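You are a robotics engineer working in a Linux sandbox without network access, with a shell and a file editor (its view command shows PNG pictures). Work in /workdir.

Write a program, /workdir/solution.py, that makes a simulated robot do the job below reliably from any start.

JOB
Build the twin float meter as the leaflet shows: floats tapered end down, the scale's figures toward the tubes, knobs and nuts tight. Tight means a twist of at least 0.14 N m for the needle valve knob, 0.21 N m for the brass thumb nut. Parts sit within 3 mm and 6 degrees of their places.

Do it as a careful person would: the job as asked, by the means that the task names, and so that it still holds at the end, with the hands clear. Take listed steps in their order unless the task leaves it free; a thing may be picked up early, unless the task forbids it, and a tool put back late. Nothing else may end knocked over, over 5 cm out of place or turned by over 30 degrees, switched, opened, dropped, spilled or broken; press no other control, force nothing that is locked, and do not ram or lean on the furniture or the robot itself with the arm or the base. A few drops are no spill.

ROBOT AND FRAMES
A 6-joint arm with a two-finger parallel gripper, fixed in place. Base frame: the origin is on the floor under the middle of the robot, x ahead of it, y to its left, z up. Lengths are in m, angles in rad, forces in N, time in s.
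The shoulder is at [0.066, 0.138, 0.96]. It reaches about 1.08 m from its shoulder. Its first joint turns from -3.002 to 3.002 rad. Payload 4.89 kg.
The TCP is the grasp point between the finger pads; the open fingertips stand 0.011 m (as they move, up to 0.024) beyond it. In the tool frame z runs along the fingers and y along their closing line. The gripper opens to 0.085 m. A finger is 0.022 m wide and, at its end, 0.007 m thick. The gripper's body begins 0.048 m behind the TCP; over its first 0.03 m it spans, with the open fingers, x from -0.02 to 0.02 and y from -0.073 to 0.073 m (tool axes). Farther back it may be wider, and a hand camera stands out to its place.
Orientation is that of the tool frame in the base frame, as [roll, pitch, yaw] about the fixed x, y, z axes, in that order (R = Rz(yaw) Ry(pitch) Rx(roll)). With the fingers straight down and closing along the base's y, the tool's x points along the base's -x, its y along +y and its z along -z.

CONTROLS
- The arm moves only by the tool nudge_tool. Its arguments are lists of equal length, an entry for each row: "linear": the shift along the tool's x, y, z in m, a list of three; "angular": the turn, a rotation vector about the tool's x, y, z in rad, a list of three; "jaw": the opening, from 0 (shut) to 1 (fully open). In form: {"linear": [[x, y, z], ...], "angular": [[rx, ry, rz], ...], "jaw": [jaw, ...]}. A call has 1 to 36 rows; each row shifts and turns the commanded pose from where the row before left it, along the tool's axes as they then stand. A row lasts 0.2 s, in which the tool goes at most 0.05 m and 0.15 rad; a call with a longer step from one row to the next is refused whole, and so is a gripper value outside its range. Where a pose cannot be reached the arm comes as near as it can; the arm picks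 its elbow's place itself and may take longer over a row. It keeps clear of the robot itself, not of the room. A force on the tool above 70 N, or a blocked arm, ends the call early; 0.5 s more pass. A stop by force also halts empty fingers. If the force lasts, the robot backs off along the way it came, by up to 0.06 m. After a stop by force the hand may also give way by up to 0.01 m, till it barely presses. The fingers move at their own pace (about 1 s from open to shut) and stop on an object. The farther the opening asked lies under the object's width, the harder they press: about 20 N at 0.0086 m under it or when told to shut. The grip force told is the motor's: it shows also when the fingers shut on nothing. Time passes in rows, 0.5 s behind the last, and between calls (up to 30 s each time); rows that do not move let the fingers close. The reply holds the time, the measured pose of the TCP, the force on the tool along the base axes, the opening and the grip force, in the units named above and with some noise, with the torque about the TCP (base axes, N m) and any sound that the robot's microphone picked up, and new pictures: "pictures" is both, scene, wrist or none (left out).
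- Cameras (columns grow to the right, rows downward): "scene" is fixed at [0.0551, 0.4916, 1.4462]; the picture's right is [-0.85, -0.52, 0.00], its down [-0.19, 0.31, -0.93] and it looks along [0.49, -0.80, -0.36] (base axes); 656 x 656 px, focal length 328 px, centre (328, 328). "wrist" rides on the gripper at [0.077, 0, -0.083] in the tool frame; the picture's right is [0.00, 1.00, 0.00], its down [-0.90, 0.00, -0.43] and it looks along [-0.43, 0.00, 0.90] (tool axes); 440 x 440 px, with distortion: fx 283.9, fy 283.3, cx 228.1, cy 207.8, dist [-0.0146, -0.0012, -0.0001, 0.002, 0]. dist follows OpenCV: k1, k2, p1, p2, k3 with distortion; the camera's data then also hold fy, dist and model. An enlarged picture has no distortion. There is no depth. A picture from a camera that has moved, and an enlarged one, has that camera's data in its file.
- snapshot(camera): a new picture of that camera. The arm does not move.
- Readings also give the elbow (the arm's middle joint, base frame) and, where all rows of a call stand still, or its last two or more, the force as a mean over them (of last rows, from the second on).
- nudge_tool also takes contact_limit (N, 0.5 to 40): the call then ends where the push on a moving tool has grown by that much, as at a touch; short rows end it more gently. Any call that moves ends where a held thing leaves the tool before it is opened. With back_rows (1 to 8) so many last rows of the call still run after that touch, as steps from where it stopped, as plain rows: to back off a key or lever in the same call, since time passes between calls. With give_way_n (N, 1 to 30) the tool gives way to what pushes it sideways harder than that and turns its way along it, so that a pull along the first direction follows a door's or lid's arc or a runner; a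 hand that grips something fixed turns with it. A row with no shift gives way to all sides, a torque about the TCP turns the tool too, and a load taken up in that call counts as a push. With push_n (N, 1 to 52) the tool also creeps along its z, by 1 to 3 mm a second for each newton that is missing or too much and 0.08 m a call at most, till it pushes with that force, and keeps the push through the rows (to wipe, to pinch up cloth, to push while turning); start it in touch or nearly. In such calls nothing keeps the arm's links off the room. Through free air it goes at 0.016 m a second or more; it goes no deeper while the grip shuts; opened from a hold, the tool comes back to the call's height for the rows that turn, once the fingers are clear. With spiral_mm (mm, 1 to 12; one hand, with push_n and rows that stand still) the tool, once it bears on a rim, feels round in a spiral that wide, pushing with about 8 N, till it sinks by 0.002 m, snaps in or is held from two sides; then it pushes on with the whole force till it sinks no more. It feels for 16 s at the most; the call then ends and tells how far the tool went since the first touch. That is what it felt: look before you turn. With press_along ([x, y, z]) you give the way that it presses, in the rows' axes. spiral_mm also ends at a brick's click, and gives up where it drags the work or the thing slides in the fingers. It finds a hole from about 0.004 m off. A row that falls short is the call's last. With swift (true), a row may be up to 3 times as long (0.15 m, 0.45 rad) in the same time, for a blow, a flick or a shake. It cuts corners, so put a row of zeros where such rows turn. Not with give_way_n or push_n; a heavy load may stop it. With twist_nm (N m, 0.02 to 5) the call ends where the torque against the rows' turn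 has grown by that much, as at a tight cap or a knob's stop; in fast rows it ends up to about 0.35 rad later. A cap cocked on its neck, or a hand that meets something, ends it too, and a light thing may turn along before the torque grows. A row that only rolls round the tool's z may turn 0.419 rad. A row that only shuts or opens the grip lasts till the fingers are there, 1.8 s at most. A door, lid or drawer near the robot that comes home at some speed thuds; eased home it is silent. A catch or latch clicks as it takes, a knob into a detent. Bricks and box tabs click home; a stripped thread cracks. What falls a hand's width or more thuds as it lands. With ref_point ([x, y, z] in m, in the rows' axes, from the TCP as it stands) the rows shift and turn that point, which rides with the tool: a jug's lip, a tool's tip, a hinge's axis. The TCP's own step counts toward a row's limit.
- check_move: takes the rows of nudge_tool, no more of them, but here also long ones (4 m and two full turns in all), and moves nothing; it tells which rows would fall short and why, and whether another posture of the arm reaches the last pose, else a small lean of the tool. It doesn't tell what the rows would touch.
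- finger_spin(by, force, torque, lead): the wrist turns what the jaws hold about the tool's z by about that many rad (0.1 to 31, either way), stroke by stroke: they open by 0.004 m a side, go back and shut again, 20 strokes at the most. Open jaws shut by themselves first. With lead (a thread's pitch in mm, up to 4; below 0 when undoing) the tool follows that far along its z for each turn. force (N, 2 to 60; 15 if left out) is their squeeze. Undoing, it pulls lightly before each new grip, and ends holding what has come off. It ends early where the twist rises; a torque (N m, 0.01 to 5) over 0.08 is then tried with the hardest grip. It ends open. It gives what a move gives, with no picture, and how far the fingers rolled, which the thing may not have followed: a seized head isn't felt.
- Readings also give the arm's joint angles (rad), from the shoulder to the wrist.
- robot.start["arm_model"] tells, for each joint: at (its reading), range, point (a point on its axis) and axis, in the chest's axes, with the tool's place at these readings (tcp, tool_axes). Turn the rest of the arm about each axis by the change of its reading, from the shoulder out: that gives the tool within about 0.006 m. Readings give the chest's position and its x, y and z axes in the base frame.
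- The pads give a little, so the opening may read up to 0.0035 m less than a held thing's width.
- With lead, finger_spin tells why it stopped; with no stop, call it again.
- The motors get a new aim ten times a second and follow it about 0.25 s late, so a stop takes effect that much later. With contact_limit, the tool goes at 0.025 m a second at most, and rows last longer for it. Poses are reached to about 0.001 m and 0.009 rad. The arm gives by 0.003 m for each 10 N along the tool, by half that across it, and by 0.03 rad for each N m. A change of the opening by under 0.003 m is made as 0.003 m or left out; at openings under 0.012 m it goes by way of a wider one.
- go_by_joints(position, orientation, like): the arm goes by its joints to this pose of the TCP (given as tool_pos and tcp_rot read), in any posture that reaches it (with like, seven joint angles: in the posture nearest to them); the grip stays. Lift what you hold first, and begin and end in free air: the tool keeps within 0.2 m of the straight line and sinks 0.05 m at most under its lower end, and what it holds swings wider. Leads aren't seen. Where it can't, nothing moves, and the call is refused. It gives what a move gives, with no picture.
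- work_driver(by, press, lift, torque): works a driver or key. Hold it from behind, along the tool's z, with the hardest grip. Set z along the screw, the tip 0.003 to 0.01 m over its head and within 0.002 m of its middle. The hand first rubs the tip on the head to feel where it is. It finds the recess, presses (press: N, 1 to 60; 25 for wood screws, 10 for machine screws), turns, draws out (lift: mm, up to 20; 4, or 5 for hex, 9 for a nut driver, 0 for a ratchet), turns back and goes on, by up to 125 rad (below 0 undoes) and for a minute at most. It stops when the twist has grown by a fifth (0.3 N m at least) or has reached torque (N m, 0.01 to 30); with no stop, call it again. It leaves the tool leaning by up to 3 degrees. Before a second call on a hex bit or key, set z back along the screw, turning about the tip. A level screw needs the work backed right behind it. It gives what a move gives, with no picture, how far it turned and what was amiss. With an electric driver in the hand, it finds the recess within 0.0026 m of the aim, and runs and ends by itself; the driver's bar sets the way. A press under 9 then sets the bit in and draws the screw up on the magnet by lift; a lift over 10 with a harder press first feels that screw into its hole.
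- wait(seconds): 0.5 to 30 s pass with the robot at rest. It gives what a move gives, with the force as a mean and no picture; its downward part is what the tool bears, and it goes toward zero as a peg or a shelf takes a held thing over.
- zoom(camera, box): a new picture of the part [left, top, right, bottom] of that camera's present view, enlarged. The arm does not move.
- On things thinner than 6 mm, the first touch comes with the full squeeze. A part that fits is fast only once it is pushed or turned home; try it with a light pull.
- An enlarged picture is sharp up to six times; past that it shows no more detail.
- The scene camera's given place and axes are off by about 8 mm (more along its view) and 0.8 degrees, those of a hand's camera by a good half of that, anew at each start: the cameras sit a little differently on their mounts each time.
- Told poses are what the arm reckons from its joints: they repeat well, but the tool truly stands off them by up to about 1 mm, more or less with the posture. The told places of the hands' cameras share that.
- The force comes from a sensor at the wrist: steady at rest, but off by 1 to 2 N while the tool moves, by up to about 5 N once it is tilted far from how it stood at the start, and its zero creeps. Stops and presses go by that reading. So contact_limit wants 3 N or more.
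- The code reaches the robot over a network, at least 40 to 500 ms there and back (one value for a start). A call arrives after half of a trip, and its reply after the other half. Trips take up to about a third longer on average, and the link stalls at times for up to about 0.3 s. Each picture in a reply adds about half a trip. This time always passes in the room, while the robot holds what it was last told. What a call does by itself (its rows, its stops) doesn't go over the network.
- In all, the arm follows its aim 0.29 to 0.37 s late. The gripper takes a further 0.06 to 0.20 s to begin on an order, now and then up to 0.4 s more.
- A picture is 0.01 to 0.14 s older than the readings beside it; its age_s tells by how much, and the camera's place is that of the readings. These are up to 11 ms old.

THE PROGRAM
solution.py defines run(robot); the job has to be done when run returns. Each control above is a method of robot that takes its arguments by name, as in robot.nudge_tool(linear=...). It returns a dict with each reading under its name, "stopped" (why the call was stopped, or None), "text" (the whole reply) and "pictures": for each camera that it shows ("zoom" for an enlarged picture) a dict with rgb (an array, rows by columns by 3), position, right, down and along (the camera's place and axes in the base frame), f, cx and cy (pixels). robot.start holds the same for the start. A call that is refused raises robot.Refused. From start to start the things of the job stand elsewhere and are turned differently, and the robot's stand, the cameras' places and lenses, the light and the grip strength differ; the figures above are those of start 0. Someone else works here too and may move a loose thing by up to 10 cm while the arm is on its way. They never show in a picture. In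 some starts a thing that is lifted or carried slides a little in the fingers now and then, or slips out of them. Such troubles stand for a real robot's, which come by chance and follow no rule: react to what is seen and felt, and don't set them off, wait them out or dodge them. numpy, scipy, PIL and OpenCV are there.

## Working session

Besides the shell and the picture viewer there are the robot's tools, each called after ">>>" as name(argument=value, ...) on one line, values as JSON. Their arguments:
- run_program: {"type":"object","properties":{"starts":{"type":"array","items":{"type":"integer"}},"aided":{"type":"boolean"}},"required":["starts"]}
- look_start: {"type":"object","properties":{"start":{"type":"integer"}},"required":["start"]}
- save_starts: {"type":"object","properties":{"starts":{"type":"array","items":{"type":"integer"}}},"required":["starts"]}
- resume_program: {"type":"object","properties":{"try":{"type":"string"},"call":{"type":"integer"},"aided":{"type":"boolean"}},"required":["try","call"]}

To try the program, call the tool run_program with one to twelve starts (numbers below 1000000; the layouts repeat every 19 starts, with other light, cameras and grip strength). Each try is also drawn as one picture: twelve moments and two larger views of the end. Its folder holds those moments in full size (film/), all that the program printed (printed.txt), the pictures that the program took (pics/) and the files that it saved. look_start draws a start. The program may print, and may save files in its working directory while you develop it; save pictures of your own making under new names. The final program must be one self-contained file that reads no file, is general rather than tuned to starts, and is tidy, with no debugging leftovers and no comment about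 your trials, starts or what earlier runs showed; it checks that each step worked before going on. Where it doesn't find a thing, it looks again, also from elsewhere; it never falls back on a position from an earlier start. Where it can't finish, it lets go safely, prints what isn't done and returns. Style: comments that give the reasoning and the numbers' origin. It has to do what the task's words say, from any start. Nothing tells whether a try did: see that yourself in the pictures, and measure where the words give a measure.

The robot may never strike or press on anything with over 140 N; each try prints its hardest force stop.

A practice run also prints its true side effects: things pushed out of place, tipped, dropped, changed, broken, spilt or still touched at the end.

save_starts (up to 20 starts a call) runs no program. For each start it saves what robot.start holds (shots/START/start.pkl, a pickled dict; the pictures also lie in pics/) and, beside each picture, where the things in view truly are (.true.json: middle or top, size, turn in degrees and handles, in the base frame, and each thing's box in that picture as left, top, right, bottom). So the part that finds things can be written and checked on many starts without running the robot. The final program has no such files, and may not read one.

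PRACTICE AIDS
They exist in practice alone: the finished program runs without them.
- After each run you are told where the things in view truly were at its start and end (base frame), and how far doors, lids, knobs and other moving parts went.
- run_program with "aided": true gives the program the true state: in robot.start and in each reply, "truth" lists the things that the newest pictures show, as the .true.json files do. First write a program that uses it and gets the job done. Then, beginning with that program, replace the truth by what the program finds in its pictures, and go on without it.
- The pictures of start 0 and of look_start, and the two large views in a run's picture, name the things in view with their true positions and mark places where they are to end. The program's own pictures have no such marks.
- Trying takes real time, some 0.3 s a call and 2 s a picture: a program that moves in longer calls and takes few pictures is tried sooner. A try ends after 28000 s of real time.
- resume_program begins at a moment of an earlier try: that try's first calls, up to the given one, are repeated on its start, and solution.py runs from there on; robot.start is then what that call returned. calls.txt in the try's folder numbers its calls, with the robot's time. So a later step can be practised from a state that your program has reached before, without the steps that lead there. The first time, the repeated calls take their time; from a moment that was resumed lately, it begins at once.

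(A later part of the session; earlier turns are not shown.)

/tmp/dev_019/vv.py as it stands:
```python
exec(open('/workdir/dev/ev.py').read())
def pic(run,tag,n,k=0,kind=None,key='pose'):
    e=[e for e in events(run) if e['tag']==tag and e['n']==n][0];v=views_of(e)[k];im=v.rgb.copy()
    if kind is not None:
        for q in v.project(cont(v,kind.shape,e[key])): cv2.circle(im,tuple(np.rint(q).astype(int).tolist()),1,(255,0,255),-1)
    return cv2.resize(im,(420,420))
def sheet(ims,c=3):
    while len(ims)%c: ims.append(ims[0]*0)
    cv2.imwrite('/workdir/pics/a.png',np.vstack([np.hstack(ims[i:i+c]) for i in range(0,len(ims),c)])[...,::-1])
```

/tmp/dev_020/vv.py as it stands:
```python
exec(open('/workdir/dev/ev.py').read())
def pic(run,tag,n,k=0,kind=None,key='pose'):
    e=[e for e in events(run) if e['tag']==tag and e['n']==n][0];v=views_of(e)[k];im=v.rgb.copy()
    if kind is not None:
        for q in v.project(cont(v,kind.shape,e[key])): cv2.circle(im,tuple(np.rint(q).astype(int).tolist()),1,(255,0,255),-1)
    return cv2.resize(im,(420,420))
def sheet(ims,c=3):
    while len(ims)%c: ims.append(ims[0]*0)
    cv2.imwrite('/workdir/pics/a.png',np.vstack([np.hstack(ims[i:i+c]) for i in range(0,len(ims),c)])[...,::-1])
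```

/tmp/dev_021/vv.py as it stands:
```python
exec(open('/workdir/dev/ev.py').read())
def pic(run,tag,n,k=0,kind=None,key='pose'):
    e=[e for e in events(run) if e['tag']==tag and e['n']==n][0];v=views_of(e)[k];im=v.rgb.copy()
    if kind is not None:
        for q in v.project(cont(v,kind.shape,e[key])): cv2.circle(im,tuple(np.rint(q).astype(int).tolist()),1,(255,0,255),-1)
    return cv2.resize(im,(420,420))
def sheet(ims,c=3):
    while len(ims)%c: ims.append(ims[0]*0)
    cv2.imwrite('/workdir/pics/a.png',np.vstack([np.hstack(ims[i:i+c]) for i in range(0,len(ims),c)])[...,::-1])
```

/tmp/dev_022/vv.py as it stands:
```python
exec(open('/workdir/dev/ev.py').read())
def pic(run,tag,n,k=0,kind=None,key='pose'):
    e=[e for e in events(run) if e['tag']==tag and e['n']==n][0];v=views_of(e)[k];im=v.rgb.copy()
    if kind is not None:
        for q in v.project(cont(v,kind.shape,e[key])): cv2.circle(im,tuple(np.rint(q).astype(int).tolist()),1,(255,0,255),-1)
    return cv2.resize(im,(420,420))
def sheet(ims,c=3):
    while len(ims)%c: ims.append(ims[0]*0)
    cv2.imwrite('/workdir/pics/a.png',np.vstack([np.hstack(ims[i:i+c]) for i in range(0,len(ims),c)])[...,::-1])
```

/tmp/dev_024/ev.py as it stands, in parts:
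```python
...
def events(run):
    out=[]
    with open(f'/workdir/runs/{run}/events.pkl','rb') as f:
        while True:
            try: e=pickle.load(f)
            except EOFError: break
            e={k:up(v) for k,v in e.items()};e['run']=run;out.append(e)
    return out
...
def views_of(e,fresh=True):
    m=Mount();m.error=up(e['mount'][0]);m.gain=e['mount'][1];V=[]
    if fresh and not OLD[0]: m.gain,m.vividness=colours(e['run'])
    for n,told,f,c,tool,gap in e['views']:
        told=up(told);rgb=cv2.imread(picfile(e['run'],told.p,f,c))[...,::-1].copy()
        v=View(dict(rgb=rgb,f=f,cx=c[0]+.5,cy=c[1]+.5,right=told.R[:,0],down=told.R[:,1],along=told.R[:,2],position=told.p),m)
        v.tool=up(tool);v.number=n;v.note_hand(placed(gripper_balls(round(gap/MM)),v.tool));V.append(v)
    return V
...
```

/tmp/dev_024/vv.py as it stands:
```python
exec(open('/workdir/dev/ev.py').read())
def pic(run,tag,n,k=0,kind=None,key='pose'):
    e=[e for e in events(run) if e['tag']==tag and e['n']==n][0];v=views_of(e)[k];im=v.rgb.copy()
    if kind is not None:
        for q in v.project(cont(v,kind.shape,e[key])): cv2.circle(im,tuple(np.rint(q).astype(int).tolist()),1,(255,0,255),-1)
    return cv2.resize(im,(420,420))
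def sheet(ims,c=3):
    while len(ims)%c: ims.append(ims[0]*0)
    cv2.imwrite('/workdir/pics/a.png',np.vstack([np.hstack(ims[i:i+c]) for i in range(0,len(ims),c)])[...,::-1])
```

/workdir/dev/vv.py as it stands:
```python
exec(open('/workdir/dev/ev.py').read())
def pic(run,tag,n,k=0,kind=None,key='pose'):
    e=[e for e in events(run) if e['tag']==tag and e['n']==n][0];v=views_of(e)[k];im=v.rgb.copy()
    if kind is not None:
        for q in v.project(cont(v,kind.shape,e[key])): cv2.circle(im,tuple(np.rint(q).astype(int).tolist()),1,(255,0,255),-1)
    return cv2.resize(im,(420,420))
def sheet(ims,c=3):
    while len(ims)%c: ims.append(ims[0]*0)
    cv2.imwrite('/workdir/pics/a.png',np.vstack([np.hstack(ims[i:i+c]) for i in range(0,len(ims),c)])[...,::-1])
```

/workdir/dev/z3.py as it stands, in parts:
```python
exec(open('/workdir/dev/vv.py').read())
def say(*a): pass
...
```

```bash
cd /workdir; cat dev/ev.py; cat > /tmp/a.py <<'E'
exec(open('/workdir/dev/vv.py').read())
ev=events('024_start1021')
ims=[]
for n in (406,469,517,585,660,683,763,801,826):
    e=[e for e in ev if e['n']==n and e['tag']=='base'][0]
    v=views_of(e)[0]; im=cv2.resize(v.rgb,(420,420)); cv2.putText(im,str(n),(5,25),0,0.8,(255,0,0),2); ims.append(im)
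sheet(ims)
E
python3 /tmp/a.py
```

```text
# rebuilds worlds and views from a run's events.pkl
exec(open('/workdir/dev/lib.py').read())
class R_: pass
def up(x): return Pose(x[1],x[2]) if isinstance(x,tuple) and len(x)==3 and isinstance(x[0],str) and x[0]=='pose' else x
def events(run):
    out=[]
    with open(f'/workdir/runs/{run}/events.pkl','rb') as f:
        while True:
            try: e=pickle.load(f)
            except EOFError: break
            e={k:up(v) for k,v in e.items()};e['run']=run;out.append(e)
    return out
import json
@functools.lru_cache(None)
def picindex(run):
    fs=sorted(glob.glob(f'/workdir/runs/{run}/pics/*_zoom.json'));js=[json.load(open(f)) for f in fs]
    js=[j.get('camera',j) if isinstance(j.get('camera'),dict) else j for j in js]
    return fs,np.array([[*np.multiply(j['position'],1e4),j['f'],j['cx'],j['cy']] for j in js])
def picfile(run,p,f,c):
    fs,A=picindex(run);d=np.abs(A-[*(p*1e4),f,c[0]+.5,c[1]+.5]).sum(1);assert d.min()<3,d.min()
    return fs[d.argmin()][:-4]+'png'
OLD=[False]
@functools.lru_cache(None)
def colours(run):
    s=[e for e in events(run) if e['tag']=='survey'][0];V=views_of(s,False);m=Mount()
    balance(m,V,[t for t in world_of(s).things if t.name=='tray']);return m.gain,m.vividness
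def views_of(e,fresh=True):
    m=Mount();m.error=up(e['mount'][0]);m.gain=e['mount'][1];V=[]
    if fresh and not OLD[0]: m.gain,m.vividness=colours(e['run'])
    for n,told,f,c,tool,gap in e['views']:
        told=up(told);rgb=cv2.imread(picfile(e['run'],told.p,f,c))[...,::-1].copy()
        v=View(dict(rgb=rgb,f=f,cx=c[0]+.5,cy=c[1]+.5,right=told.R[:,0],down=told.R[:,1],along=told.R[:,2],position=told.p),m)
        v.tool=up(tool);v.number=n;v.note_hand(placed(gripper_balls(round(gap/MM)),v.tool));V.append(v)
    return V
def world_of(e):
    r=R_();r.start=pickle.load(open('/workdir/shots/0/start.pkl','rb'));w=World(r)
    w.arm.pose=w.arm.aim=e['tool'];w.arm.gap=e['gap'];w.in_hand=e['in_hand']
    for name,tube,pose,mounted in e['things']:
        pose=up(pose)
        if name=='meter base': w.base.pose=pose
        elif name=='leaflet': w.things.append(Thing(name,LEAFLET,pose,LEAFLET_COATS))
        elif name=='tray':
            t=Thing(name,TUBE_TRAY if tube else FRAME_TRAY,pose);w.things.append(t)
            w.holders+=[Seat([kind], at_mm(x, y, TRAY_FLOOR), t, 12) for kind, (x, y, _) in zip((WIDE_TUBE, NARROW_TUBE), TUBE_HOLDERS)] if tube else [Seat([SCALE, GUARD], at_mm(0, y, TRAY_FLOOR), t, 16) for y in (SCALE_HOLDER, GUARD_HOLDER)]
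        elif name in KINDS:
            p=Part(KINDS[name],pose);w.parts.append(p)
            if mounted: p.on_base=w.base.pose.inverse()@pose
            if name==e['held'] and w.held is None: w.held=p
    return w
def cont(v,shape,pose,others=()): return seen_contour(v,shape,pose,others).points
```

View /workdir/pics/a.png

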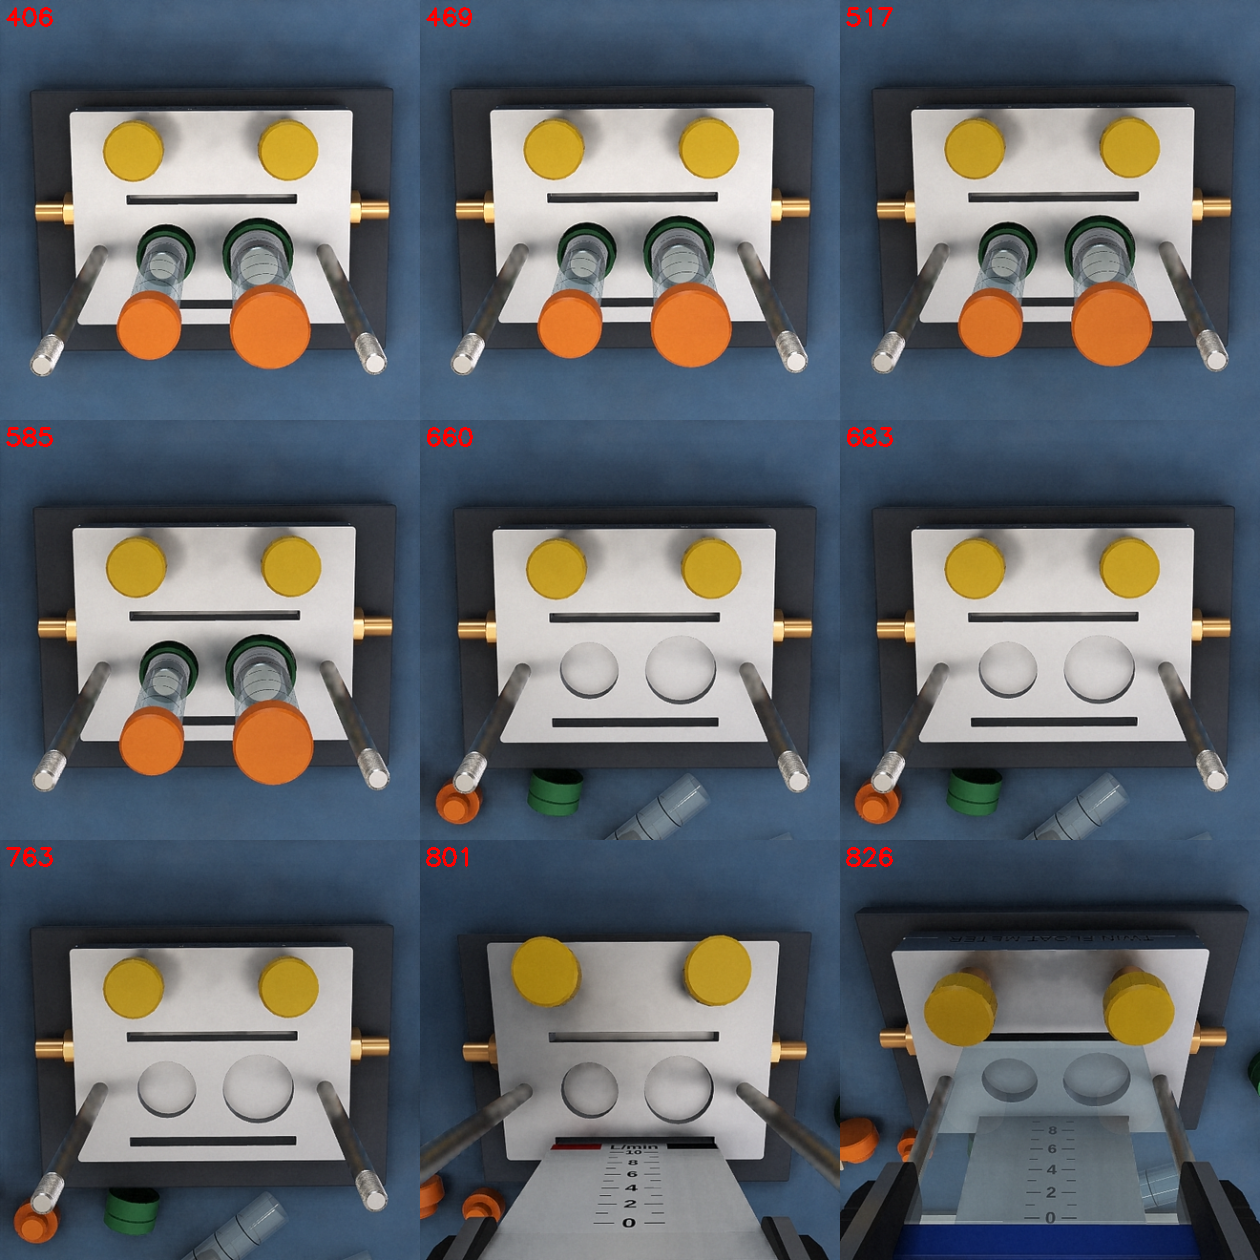

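```bash
cd /workdir; cat > /tmp/a.py <<'E'
exec(open('/workdir/dev/vv.py').read())
ev=events('024_start1021')
ims=[]
for n in (389,404,408,416,610,630,634,645,773,790,792,798):
    e=[e for e in ev if e['n']==n][0]
    v=views_of(e)[0]; im=cv2.resize(v.rgb,(320,320)); cv2.putText(im,str(n)+e['tag'],(5,25),0,0.8,(255,0,0),2); ims.append(im)
sheet(ims,4)
E
python3 /tmp/a.py; grep -n "SCALE\|GUARD" dev/p*.py | cut -c1-200
```

```text
dev/p20_models.py:63:SCALE_SHAPE = plate_shape(1.6, (0, 104), [(s * 17, 94, s * 38, 94) for s in (-1, 1)]
dev/p20_models.py:65:GUARD_SHAPE = plate_shape(1.85, (16, 104), [(-39, 94.3, 39, 94.3)])
dev/p20_models.py:82:SCALE_HOLDER, GUARD_HOLDER = 103.5, 47.5
dev/p20_models.py:85:FRAME_TRAY = tray_shape([Box((-46, 46), (y - 6, y + 6), (0, 20)) for y in (SCALE_HOLDER, GUARD_HOLDER)]
dev/p20_models.py:87:                        [rectangle(0, y, 20, 46, 6, (10, 2)) for y in (SCALE_HOLDER, GUARD_HOLDER)]
dev/p20_models.py:211:SCALE = Kind("scale plate", SCALE_SHAPE,
dev/p20_models.py:215:GUARD = Kind("splash guard", GUARD_SHAPE,
dev/p60_grips.py:126:    choices = np.eye(2, dtype=bool) if kind is SCALE else [True]
dev/p65_recognise.py:276:    if kind is GUARD:
dev/p80_finder.py:61:        world.holders += [Seat([SCALE, GUARD], at_mm(0, y, TRAY_FLOOR), frame_tray, 16)
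dev/p80_finder.py:62:                          for y in (SCALE_HOLDER, GUARD_HOLDER)]
dev/p80_finder.py:64:        world.holders.append(Seat([SCALE], at_mm(0, FRONT_SLOT, 24), world.base, 16))
dev/p80_finder.py:145:            if SCALE in kinds:
dev/p85_hands.py:179:        keeps_face = np.array([True, False]) if part.kind is SCALE else True
dev/p90_job.py:20:         + [Step(SCALE, 0, BACK_SLOT, 24, 16), Step(GUARD, 0, FRONT_SLOT, 24, 16), Step(HEAD, 0, TUBE_LINE, 152, 32)]
```

View /workdir/pics/a.png

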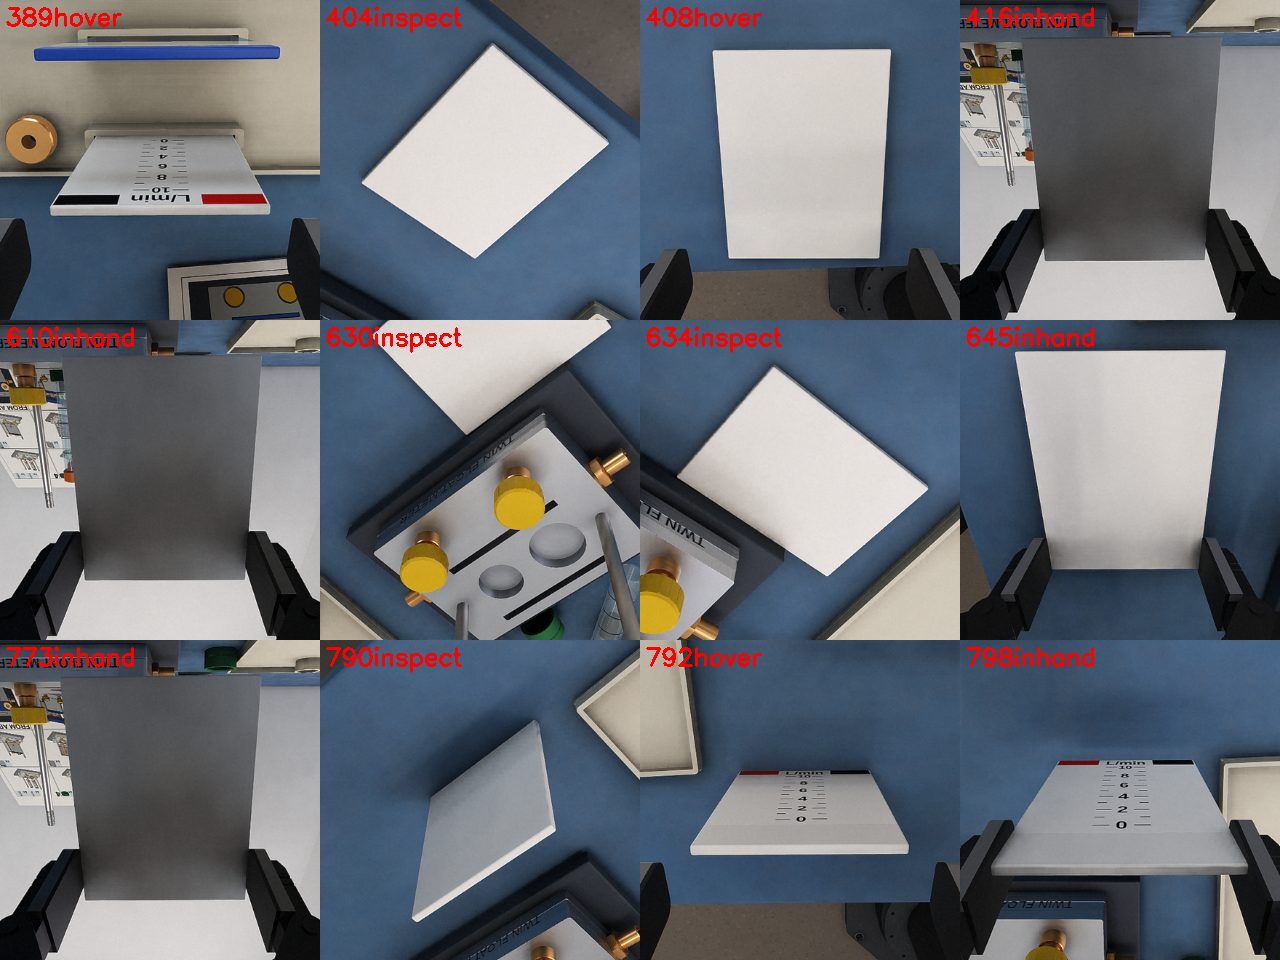

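```bash
cd /workdir; cat dev/p80_finder.py; sed -n 45,70p dev/p20_models.py; sed -n 150,235p dev/p20_models.py
```

```text
# --------------------------------------------------------- finding the parts

# Till they are found, the things on the bench are taken to fill these boxes: the tallest loose
# part stands 108 mm high, the base's rods 184 mm and the leaflet, behind them, 270 mm.
UNSEEN_FIXTURES = Thing("fixtures", Shape([Box((-700, 700), (-400, 400), (0, 200)),
                                           Box((-700, 700), (50, 400), (0, 280))], [], opaque=[]))
UNSEEN_PARTS = Thing("loose parts", Shape([Box((-600, 600), (-320, 400), (0, 112))], [], opaque=[]))

# Places (m, in the base's frame) that are looked at from two sides each, and those sides' azimuths.
SURVEYS = ((((-0.33, -0.04), (0, -0.04), (0.33, -0.04)), (0.65, -0.65)),
           (((0.42, -0.12), (0.14, -0.14), (-0.14, -0.14), (-0.42, -0.12), (-0.36, 0.16), (0, 0.06), (0.36, 0.16)),
            (1.2, -1.2)))

# The paints in the order in which they are looked for, the doubtful ones last, and the quality from
# which a finding is beyond doubt. Right ones reach 1.3 to 1.9, but only about 1 for glass.
SURE = {WHITE: 1.15, BLUE: 1.3, GREEN: 1.3, ORANGE: 1.3, YELLOW: 1.3, BRASS: 1.3, RED: 1.25, GLASS: 0.95, BLACK: 1.12}
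DOUBT = 0.3  # a finding so far under that still counts if there is no better one
# In the meter other parts hide much of a part, so less is asked: least of the scale behind the
# tubes, most of the guard and the head, which are in full view.
IN_PLACE = {paint: {WHITE: 0.35, BLUE: 0.65}.get(paint, 0.5) * sure for paint, sure in SURE.items()}


class Finder:
    def __init__(self, world):
        self.world, self.eyes = world, Eyes(world)
        self.bench, self.outline = None, None

    @property
    def front(self):
        return self.bench.yaw - np.pi / 2

    def find_fixtures(self):
        """Finds the base, and calibrates the camera on it; then the leaflet, the trays and the parts."""
        world, eyes = self.world, self.eyes
        self.bench = UNSEEN_FIXTURES.pose = find_bench(world.robot.start["pictures"]["scene"])
        world.things = [UNSEEN_FIXTURES]
        for aside in (0, 0.4, -0.4):
            overview = eyes.look(self.bench((0, -0.05, 0)), 2, self.front + aside, 0.25, 0.62)
            fit = spot_base(overview, self.bench, 0.25, 0.5)
            if fit.support > 0.35:
                break
        else:
            raise Trouble("the meter's base wasn't found")
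        self.bench = UNSEEN_PARTS.pose = world.base.pose = level_pose((*fit.pose.p[:2], BENCH_HEIGHT), fit.pose.yaw)
        leaflet = Thing("leaflet", LEAFLET, spot_leaflet(overview, self.bench), LEAFLET_COATS)
        world.things = [UNSEEN_PARTS, leaflet]
        self.calibrate()
        self.bench, world.attitude = world.base.pose, world.base.pose.R
        leaflet.pose = spot_leaflet(overview, self.bench)

        views = self.survey(*SURVEYS[0])
        self.outline = bench_outline([overview] + views)
        tube_tray, frame_tray = (Thing("tray", fit.shape, fit.pose) for fit in spot_trays(overview, views, self.bench))
        world.things = [leaflet, tube_tray, frame_tray]
        balance(eyes.mount, views, [tube_tray, frame_tray])
        say('balance', eyes.mount.gain.round(2), round(eyes.mount.vividness, 2))  #D
        world.holders = [Seat([kind], at_mm(x, y, TRAY_FLOOR), tube_tray, 12)
                         for kind, (x, y, _) in zip((WIDE_TUBE, NARROW_TUBE), TUBE_HOLDERS)]
        world.holders += [Seat([SCALE, GUARD], at_mm(0, y, TRAY_FLOOR), frame_tray, 16)
                          for y in (SCALE_HOLDER, GUARD_HOLDER)]
        # A scale that has fallen may be stood in the guard's slot, which is still free then, to be taken anew.
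        world.holders.append(Seat([SCALE], at_mm(0, FRONT_SLOT, 24), world.base, 16))
        with self.wary():
            self.sort_out(views)

    def calibrate(self):
        """Looks at the base from far, near and all round: only so do a shift and a turn of the camera differ."""
        world, eyes, fits = self.world, self.eyes, []
        middle = world.base.pose((0, -0.008, 0.04))
        for aside, slant, distance in ((0, 0.25, 0.6), (1.4, 0.54, 0.34), (0, 0.69, 0.34), (-1.4, 0.54, 0.34),
                                       (-0.3, 0.3, 0.3), (0.7, 0.14, 0.34), (-0.7, 0.5, 0.45)):
            fit = spot_base(eyes.look(middle, 0.19, self.front + aside, slant, distance), world.base.pose, 0.04, 0.12)
            say("calib", round(fit.support, 2), mm(fit.pose.p - world.base.pose.p))  #D
            if fit.support > 0.45:
                fits.append(fit)
            if len(fits) == 5:
                break
        if len(fits) < 3:
            raise Trouble("the meter's base wasn't seen well enough")
        world.base.pose = calibrate(eyes.mount, fits)
        say("mount", mm(eyes.mount.error.p), np.degrees(turn_vector(eyes.mount.error.R)).round(2), eyes.mount.gain.round(2))  #D

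    @contextlib.contextmanager
    def wary(self):
        """While a part is missing it may stand anywhere, so the hand keeps above all of them."""
        self.world.withdraw(UNSEEN_PARTS.shape.high[2] + 20 * MM)
        self.world.things.append(UNSEEN_PARTS)
        try:
            yield
        finally:
            self.world.things.remove(UNSEEN_PARTS)

    def survey(self, places, asides):
        """Four enlarged pictures from each standpoint: the smallest part needs about 2 pixels a mm."""
        views = []
        for k, (x, y) in enumerate(places):
            for aside in asides[::(-1) ** k]:
                try:
                    self.eyes.face(self.bench((x, y, 0)), self.front + aside, 0.55, 0.5)
                except NoWay:
                    continue
                camera = self.eyes.camera_at(self.world.arm.pose)
                views += [self.eyes.zoom(camera((right, down, 0.5)), 0.25)
                          for right in (-0.11, 0.11) for down in (-0.125, 0.085)]
        return views

    def missing(self, paint):
        return [part for part in self.world.parts if part.pose is None and part.kind.paint is paint]

    def sort_out(self, views):
        """Finds the missing parts that some views of the bench hint at."""
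        for paint, sure in SURE.items():
            doubtful = []
            for place in self.likely_places(views, paint):
                finding = self.inspect(paint, place)
                if finding is not None and finding.quality > sure:
                    self.accept(finding)
                elif finding is not None:
                    doubtful.append(finding)
            for finding in sorted(doubtful, key=lambda f: -f.quality):
                if any(part.kind is finding.kind for part in self.missing(paint)) and self.is_new(finding.middle):
                    self.accept(finding)

    def loose_kinds(self, paint):
        return list(dict.fromkeys(p.kind for p in self.world.parts if p.on_base is None and p.kind.paint is paint))

    def is_new(self, place):
        return all(np.linalg.norm(part.middle - place) > 10 * MM for part in self.world.parts if part.pose is not None)

    def likely_places(self, views, paint):
        """Yields places worth a close look, the likeliest first, for as long as a part of the paint is missing."""
        plan, tried = Plan(self.bench((0, 0.05, 0)), 0.6, 3 * MM), []
        on_bench = np.zeros(plan.places.shape[:2], np.uint8)
        cv2.fillConvexPoly(on_bench, np.rint((self.outline - plan.corner) / plan.cell).astype(np.int32), 1)
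        # The guard's band may jut out over the edge by half the guard's length.
        on_bench = cv2.dilate(on_bench, np.ones((35, 35) if paint is BLUE else (5, 5)))
        # A part's middle is about 10 mm up, or 50 mm if it is tall or has fallen on the base.
        for height in (50, 10) if paint in (GLASS, WHITE) else (10, 50):
            if not self.missing(paint):
                return
            evidence, kinds = Evidence(views, self.world.standing()), [part.kind for part in self.missing(paint)]
            places = evidence.spots(paint, plan, BENCH_HEIGHT + height * MM, on_bench)
            if SCALE in kinds:
                # Upright it may show no white, but its red mark, which is then about twice as high as its middle.
                marks = evidence.spots(RED, plan, BENCH_HEIGHT + 2 * height * MM, on_bench, 3)
                places += [mark - height * MM * EZ for mark in marks]
            places += [seat.pose(kind.shape.middle)
                       for seat in self.world.holders for kind in set(kinds) if kind in seat.kinds]
            guesses = [recognise(self.world, evidence, kind, place, False) for place in places for kind in set(kinds)]
            guesses = sorted((g for g in guesses if self.is_credible(g, 0.45)), key=lambda g: -g.quality)
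            say("guesses", kinds[0].name, height, [(round(g.quality, 2), self.bench.local(g.middle).round(3).tolist()) for g in guesses[:5]])  #D
            looks = len(kinds) + 2
            for guess in guesses:
                if looks and self.missing(paint) and self.is_new(guess.middle) and all(
                        np.linalg.norm(guess.middle - place) > 15 * MM for place in tried):
                    looks -= 1
                    tried.append(guess.middle)
                    yield guess.middle

    def inspect(self, paint, place, again=True):
        """The loose part of a paint that close looks at a place show, if any."""
        kinds, views, best = self.loose_kinds(paint), [], None
        span = max(kind.shape.size for kind in kinds) + 0.035
        # Starting on the side where the hand is saves a swing.
        side = np.sign(self.bench.local(self.eyes.camera_at(self.world.arm.pose).p - place + self.bench.p)[0]) or 1
        for aside, slant in ((0.7, 0.55), (-0.7, 0.42), (0, 0.72)):
            try:
                views.append(self.eyes.look(place, span, self.front + side * aside, slant, 0.3))
            except NoWay:
                continue
            if len(views) > 1:
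                evidence = Evidence(views, self.world.standing())
                findings = list(filter(None, (recognise(self.world, evidence, kind, place) for kind in kinds)))
                best = max(findings, key=lambda f: f.quality, default=None)
                say("inspect", len(views), [show(f, self.bench) for f in findings])  #D
                keep("inspect", self.world, views=views, kinds=[k.name for k in kinds], place=place)  #D
                if not self.is_credible(best, SURE[paint] - 2 * DOUBT):
                    break
                if again and np.linalg.norm(best.middle - place) > 20 * MM:
                    # The pictures' edges may have cut it off.
                    return self.inspect(paint, best.middle, False)
                if best.quality > SURE[paint] + 0.1:
                    break
                place = best.middle
        # Colour without edges is only a patch of the same paint.
        return best if self.is_credible(best, SURE[paint] - DOUBT) and best.support > 0.17 else None

    def margin(self, place):
        """How far a place is within the bench's edge."""
        return cv2.pointPolygonTest(self.outline, tuple(place[:2]), True)

    def is_credible(self, finding, quality):
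        return finding is not None and finding.quality > quality and self.margin(finding.middle) > -5 * MM

    def accept(self, finding):
        """Gives the pose to a missing part of its kind; with none missing, someone has moved a known one."""
        parts = [part for part in self.world.parts if part.kind is finding.kind and part.on_base is None]
        min(parts, key=lambda p: 0 if p.pose is None else np.linalg.norm(p.middle - finding.middle)).pose = finding.pose

    def find(self, part, last_seen=None):
        """Looks for a part where it was last seen, then all over the bench, from ever more sides."""
        with self.wary():
            finding = None if last_seen is None else self.inspect(part.kind.paint, last_seen)
            if finding is not None and finding.quality > SURE[part.kind.paint] - DOUBT / 2:
                self.accept(finding)
            for places, asides in SURVEYS:
                if part.pose is None:
                    self.sort_out(self.survey(places, asides))

    def check_base(self):
        """Corrects the base's pose by a picture from where the hand is. False if that doesn't show it there."""
        world = self.world
        view = self.eyes.zoom(world.base.pose((0, -0.01, 0.04)), 0.2)
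        keep("base", world, views=[view])  #D
        others = [(part.shape, part.pose) for part in world.parts if part.on_base is not None]
        if world.held is not None:
            others.append((world.held.shape, world.arm.pose @ world.in_hand))
        # A right fit finds 0.5 to 0.9 of the edges; one that is off along a side still finds up to 0.4.
        for search, enough in ((3, 0.5), (12, 0.42)):
            fit = Fit([view], BASE, world.base.pose, (search / 2, 2, 1.5, 1, 1, 0.8), LEVEL, others, search)
            say("base", mm(fit.pose.p - world.base.pose.p), round(np.degrees(fit.pose.yaw - world.base.pose.yaw), 2), round(fit.support, 2), fit.points)  #D
            if fit.support > enough:
                world.move_base(fit.pose)
                return True
        return False

    def mounted_pose(self, views, part, poses):
        """The pose near one of some poses in the meter at which the views show a part, if they do."""
        if not views:
            return None
        eye, middle = np.mean([view.camera.p for view in views], 0), poses[0](part.shape.middle)
        known = []
        for thing in self.world.standing(part):
            # Only what is opaque and nearer hides the part's paint.
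            hides = isinstance(thing, Part) and thing.kind.coats[0].paint not in (GLASS, PANE) and (
                np.linalg.norm(thing.middle - eye) < np.linalg.norm(middle - eye))
            known.append(Thing(thing.name, thing.shape, thing.pose, thing.coats if hides else ()))
        evidence = Evidence(views, known)
        if part.kind.plate:
            poses = [pose for upright in poses for pose in leaning(upright)] + cocked(poses[0])
        best = max((Finding(evidence, views, part.kind, pose, (5, 5, 0.2, 1e3, 1e3, 1e3), 3) for pose in poses),
                   key=lambda finding: finding.quality)
        say("mounted", len(views), show(best, self.world.base.pose), mm(best.pose.p - poses[0].p))  #D
        return best.pose if best.quality > IN_PLACE[part.kind.paint] else None

    def find_base(self):
        """Looks for the base from high above: someone may have moved it."""
        world = self.world
        for aside in (0, 0.8, -0.8):
            self.eyes.face(world.base.pose.p, self.front + aside, 0.2, 0.46)
            if self.check_base():
                return
            before = world.base.pose
            fit = spot_base(self.eyes.zoom(before.p, 0.42), before, 0.12, 0.8)
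            world.move_base(level_pose((*fit.pose.p[:2], BENCH_HEIGHT), fit.pose.yaw))
            if self.check_base():
                return
            world.move_base(before)
        raise Trouble("the meter's base wasn't found again")

    def free_spot(self, part):
        """The roomiest place on the bare bench before the base, where a part can be stood or laid."""
        places = self.bench([(x, y, 0) for x in np.arange(-0.2, 0.21, 0.02) for y in np.arange(-0.22, -0.11, 0.015)])
        things = self.world.standing(part)
        # Low things such as a tray's rim hinder the hand less than tall ones.
        room = np.min([np.maximum(solid.distance(thing.pose.local(places + 2 * MM * EZ)), 0)
                       * (1.6 if solid.high[2] < 13 * MM else 1)
                       for thing in things for solid in thing.shape.solids], 0)
        return places[np.minimum(room, [self.margin(place) for place in places]).argmax()]

def tube_shape(r):
    """Clear glass: it hides nothing of itself and is known by its five dark rings."""
    rings = [circle(0, 0, z, r, 36, DARK_LINE) for z in (20, 35, 50, 65, 80)]
    ends = [circle(0, 0, z, r, 20) for z in (0, 100)]
    return Shape([Lathe([(r - 3, 0), (r, 0), (r, 100), (r - 3, 100)])], rings + ends,
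                 [(0, 0, (r, 0), (r, 100), 12)], opaque=[])


def plate_shape(half, opaque, marks):
    """A plate 80 x 104 with its face toward -y; marks are edges on that face as (x, z, x, z)."""
    edges = [rectangle(0, 0, z, 40, half, (16, 2), 0.7) for z in (0, 104)]
    edges += [segment((s * 40, y, 1), (s * 40, y, 103), 12) for s in (-1, 1) for y in (-half, half)]
    edges += [segment((a, -half, b), (c, -half, d), int(2 + np.hypot(c - a, d - b) / 5)) for a, b, c, d in marks]
    return Shape([Box((-40, 40), (-half, half), (0, 104))], edges, opaque=[Box((-40, 40), (-half, half), opaque)])


# The plates are 4 mm thick, less where their edges are rounded. Both edges of the clear guard's foot show.
SCALE_SHAPE = plate_shape(1.6, (0, 104), [(s * 17, 94, s * 38, 94) for s in (-1, 1)]
                          + [(s * 15.7, 95, s * 15.7, 102) for s in (-1, 1)])
GUARD_SHAPE = plate_shape(1.85, (16, 104), [(-39, 94.3, 39, 94.3)])
HEAD_SHAPE = Shape([Box((-66, 66), (-17, 17), (0, 16))],
                   [rectangle(0, 0, z, 66, 17, (24, 8), 5) for z in (0, 16)]
                   + [circle(s * ROD_X, 0, 16, 4.7, 20) for s in (-1, 1)])

TRAY_FLOOR, TRAY_RIM = 4, 12

def block(xs, ys, zs):
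    return box_corners(Box(xs, ys, zs))


# What the fixtures have in the paints of the parts.
BASE_COATS = ([Coat(paint, block((-92, 92), (-70, 70), (0, 14))) for paint in (BLACK, PANE)]
              + [Coat(paint, block((-68, 68), (-62, 46), (14, 42))) for paint in (WHITE, PANE)]
              + [Coat(BRASS, hoops((11, BLOCK_TOP), (11, PORT_TOP), at=(s * PORT_X, PORT_Y))) for s in (-1, 1)]
              + [Coat(BRASS, block(sorted((s * 66, s * 90)), (-21, 1), (14, 38))) for s in (-1, 1)])
LEAFLET_COATS = [Coat(None, LEAFLET.solids[0].corners)]


# --------------------------------------------------------------------- parts

ROUND = np.radians(np.arange(0, 360, 10))
ACROSS, ENDWISE = np.radians([0, 180]), np.radians([90, 270])


class Kind:
    """A sort of part. The pads may bear on it across `width`, between the heights of `band` (mm),
    with the tool's x at one of the azimuths round the part's axis. The last coat without a
    `beyond` is the one by which it is looked for. `mirrored` parts may go in either end up."""

    def __init__(self, name, shape, coats, width, band, azimuths=ROUND, mirrored=False):
        self.name, self.shape, self.coats, self.mirrored = name, shape, coats, mirrored
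        self.azimuths, self.turned, self.plate = azimuths, azimuths is ROUND, azimuths is ENDWISE
        self.width, self.band = width * MM, np.array(band) * MM
        self.paint = [coat.paint for coat in coats if coat.beyond is None][-1]
        self.hull = np.concatenate([coat.points for coat in coats])


def bush_kind(name, r):
    return Kind(name, bush_shape(r), [Coat(GREEN, hoops((r - 1.2, 0), (r, 1.2), (r, 18)))], 2 * r, (1.2, 18))


def tube_kind(name, r):
    return Kind(name, tube_shape(r), [Coat(GLASS, hoops((r, 0), (r, 100)))], 2 * r, (60, 100), mirrored=True)


def float_kind(name, r, foot, paint):
    cap = hoops((r, 19), (r, 23))
    coats = [Coat(SILVER, cap), Coat(paint, hoops((foot, 0), (r, 6), (r, 19))), Coat(SILVER, cap, (EZ, 19))]
    return Kind(name, float_shape(r, foot), coats, 2 * r, (6, 22.5))


def stop_kind(name, r):
    coats = [Coat(ORANGE, hoops((r - 6.3, 0), (r - 4.8, 1.5), (r - 4.8, 8))), Coat(ORANGE, hoops((r, 8.5), (r, 19.5)))]
    return Kind(name, stop_shape(r), coats, 2 * r, (9, 19))


STEM = hoops((5.8, 8.5), (5.8, 16.5))
KNOB = Kind("needle valve knob", KNOB_SHAPE,
            [Coat(SILVER, hoops((1, 0), (3, 3.6), (3, 8.5))), Coat(BRASS, STEM),
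             Coat(YELLOW, hoops((13, 17), (13, 29.5))), Coat(BRASS, STEM, (-EZ, -16.5))], 26, (17.4, 28.7))
WIDE_BUSH, NARROW_BUSH = bush_kind("wide tube bush", 16.5), bush_kind("narrow tube bush", 13.5)
WIDE_TUBE, NARROW_TUBE = tube_kind("wide sight tube", 13), tube_kind("narrow sight tube", 10)
WIDE_FLOAT, NARROW_FLOAT = float_kind("wide float", 9, 6, RED), float_kind("narrow float", 6.25, 4, BLACK)
WIDE_STOP, NARROW_STOP = stop_kind("wide float stop", 14.5), stop_kind("narrow float stop", 11.5)
# The plates are held by their edges: at their slots a finger on a face would meet the stops.
# Their small marks are surer signs than their faces, so they are given as much weight.
SCALE = Kind("scale plate", SCALE_SHAPE,
             [Coat(WHITE, block((-40, 40), (-2, 2), (0, 104))),
              Coat(RED, block((-38, -16), (-2, -2), (95, 103)), (-EY, 2), 35),
              Coat(BLACK, block((16, 38), (-2, -2), (95, 103)), (-EY, 2), 35)], 80, (10, 104), ENDWISE)
GUARD = Kind("splash guard", GUARD_SHAPE,
             [Coat(PANE, block((-40, 40), (-2, 2), (0, 94))),
              Coat(BLUE, block((-40, 40), (-2, 2), (94, 104)), weight=10)], 80, (10, 104), ENDWISE)
HEAD = Kind("head block", HEAD_SHAPE, [Coat(BLUE, block((-66, 66), (-17, 17), (0, 16)))], 34, (0, 16), ACROSS, True)
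NUT = Kind("brass thumb nut", NUT_SHAPE,
           [Coat(BRASS, hoops((8, 0), (8, 5))), Coat(BRASS, hoops((14, 5.4), (14, 14.6))),
            Coat(BLACK, hoops((4.3, 15)), (EZ, 15)), Coat(BLACK, hoops((4.3, 0)), (-EZ, 0))], 28, (5.8, 14))
```

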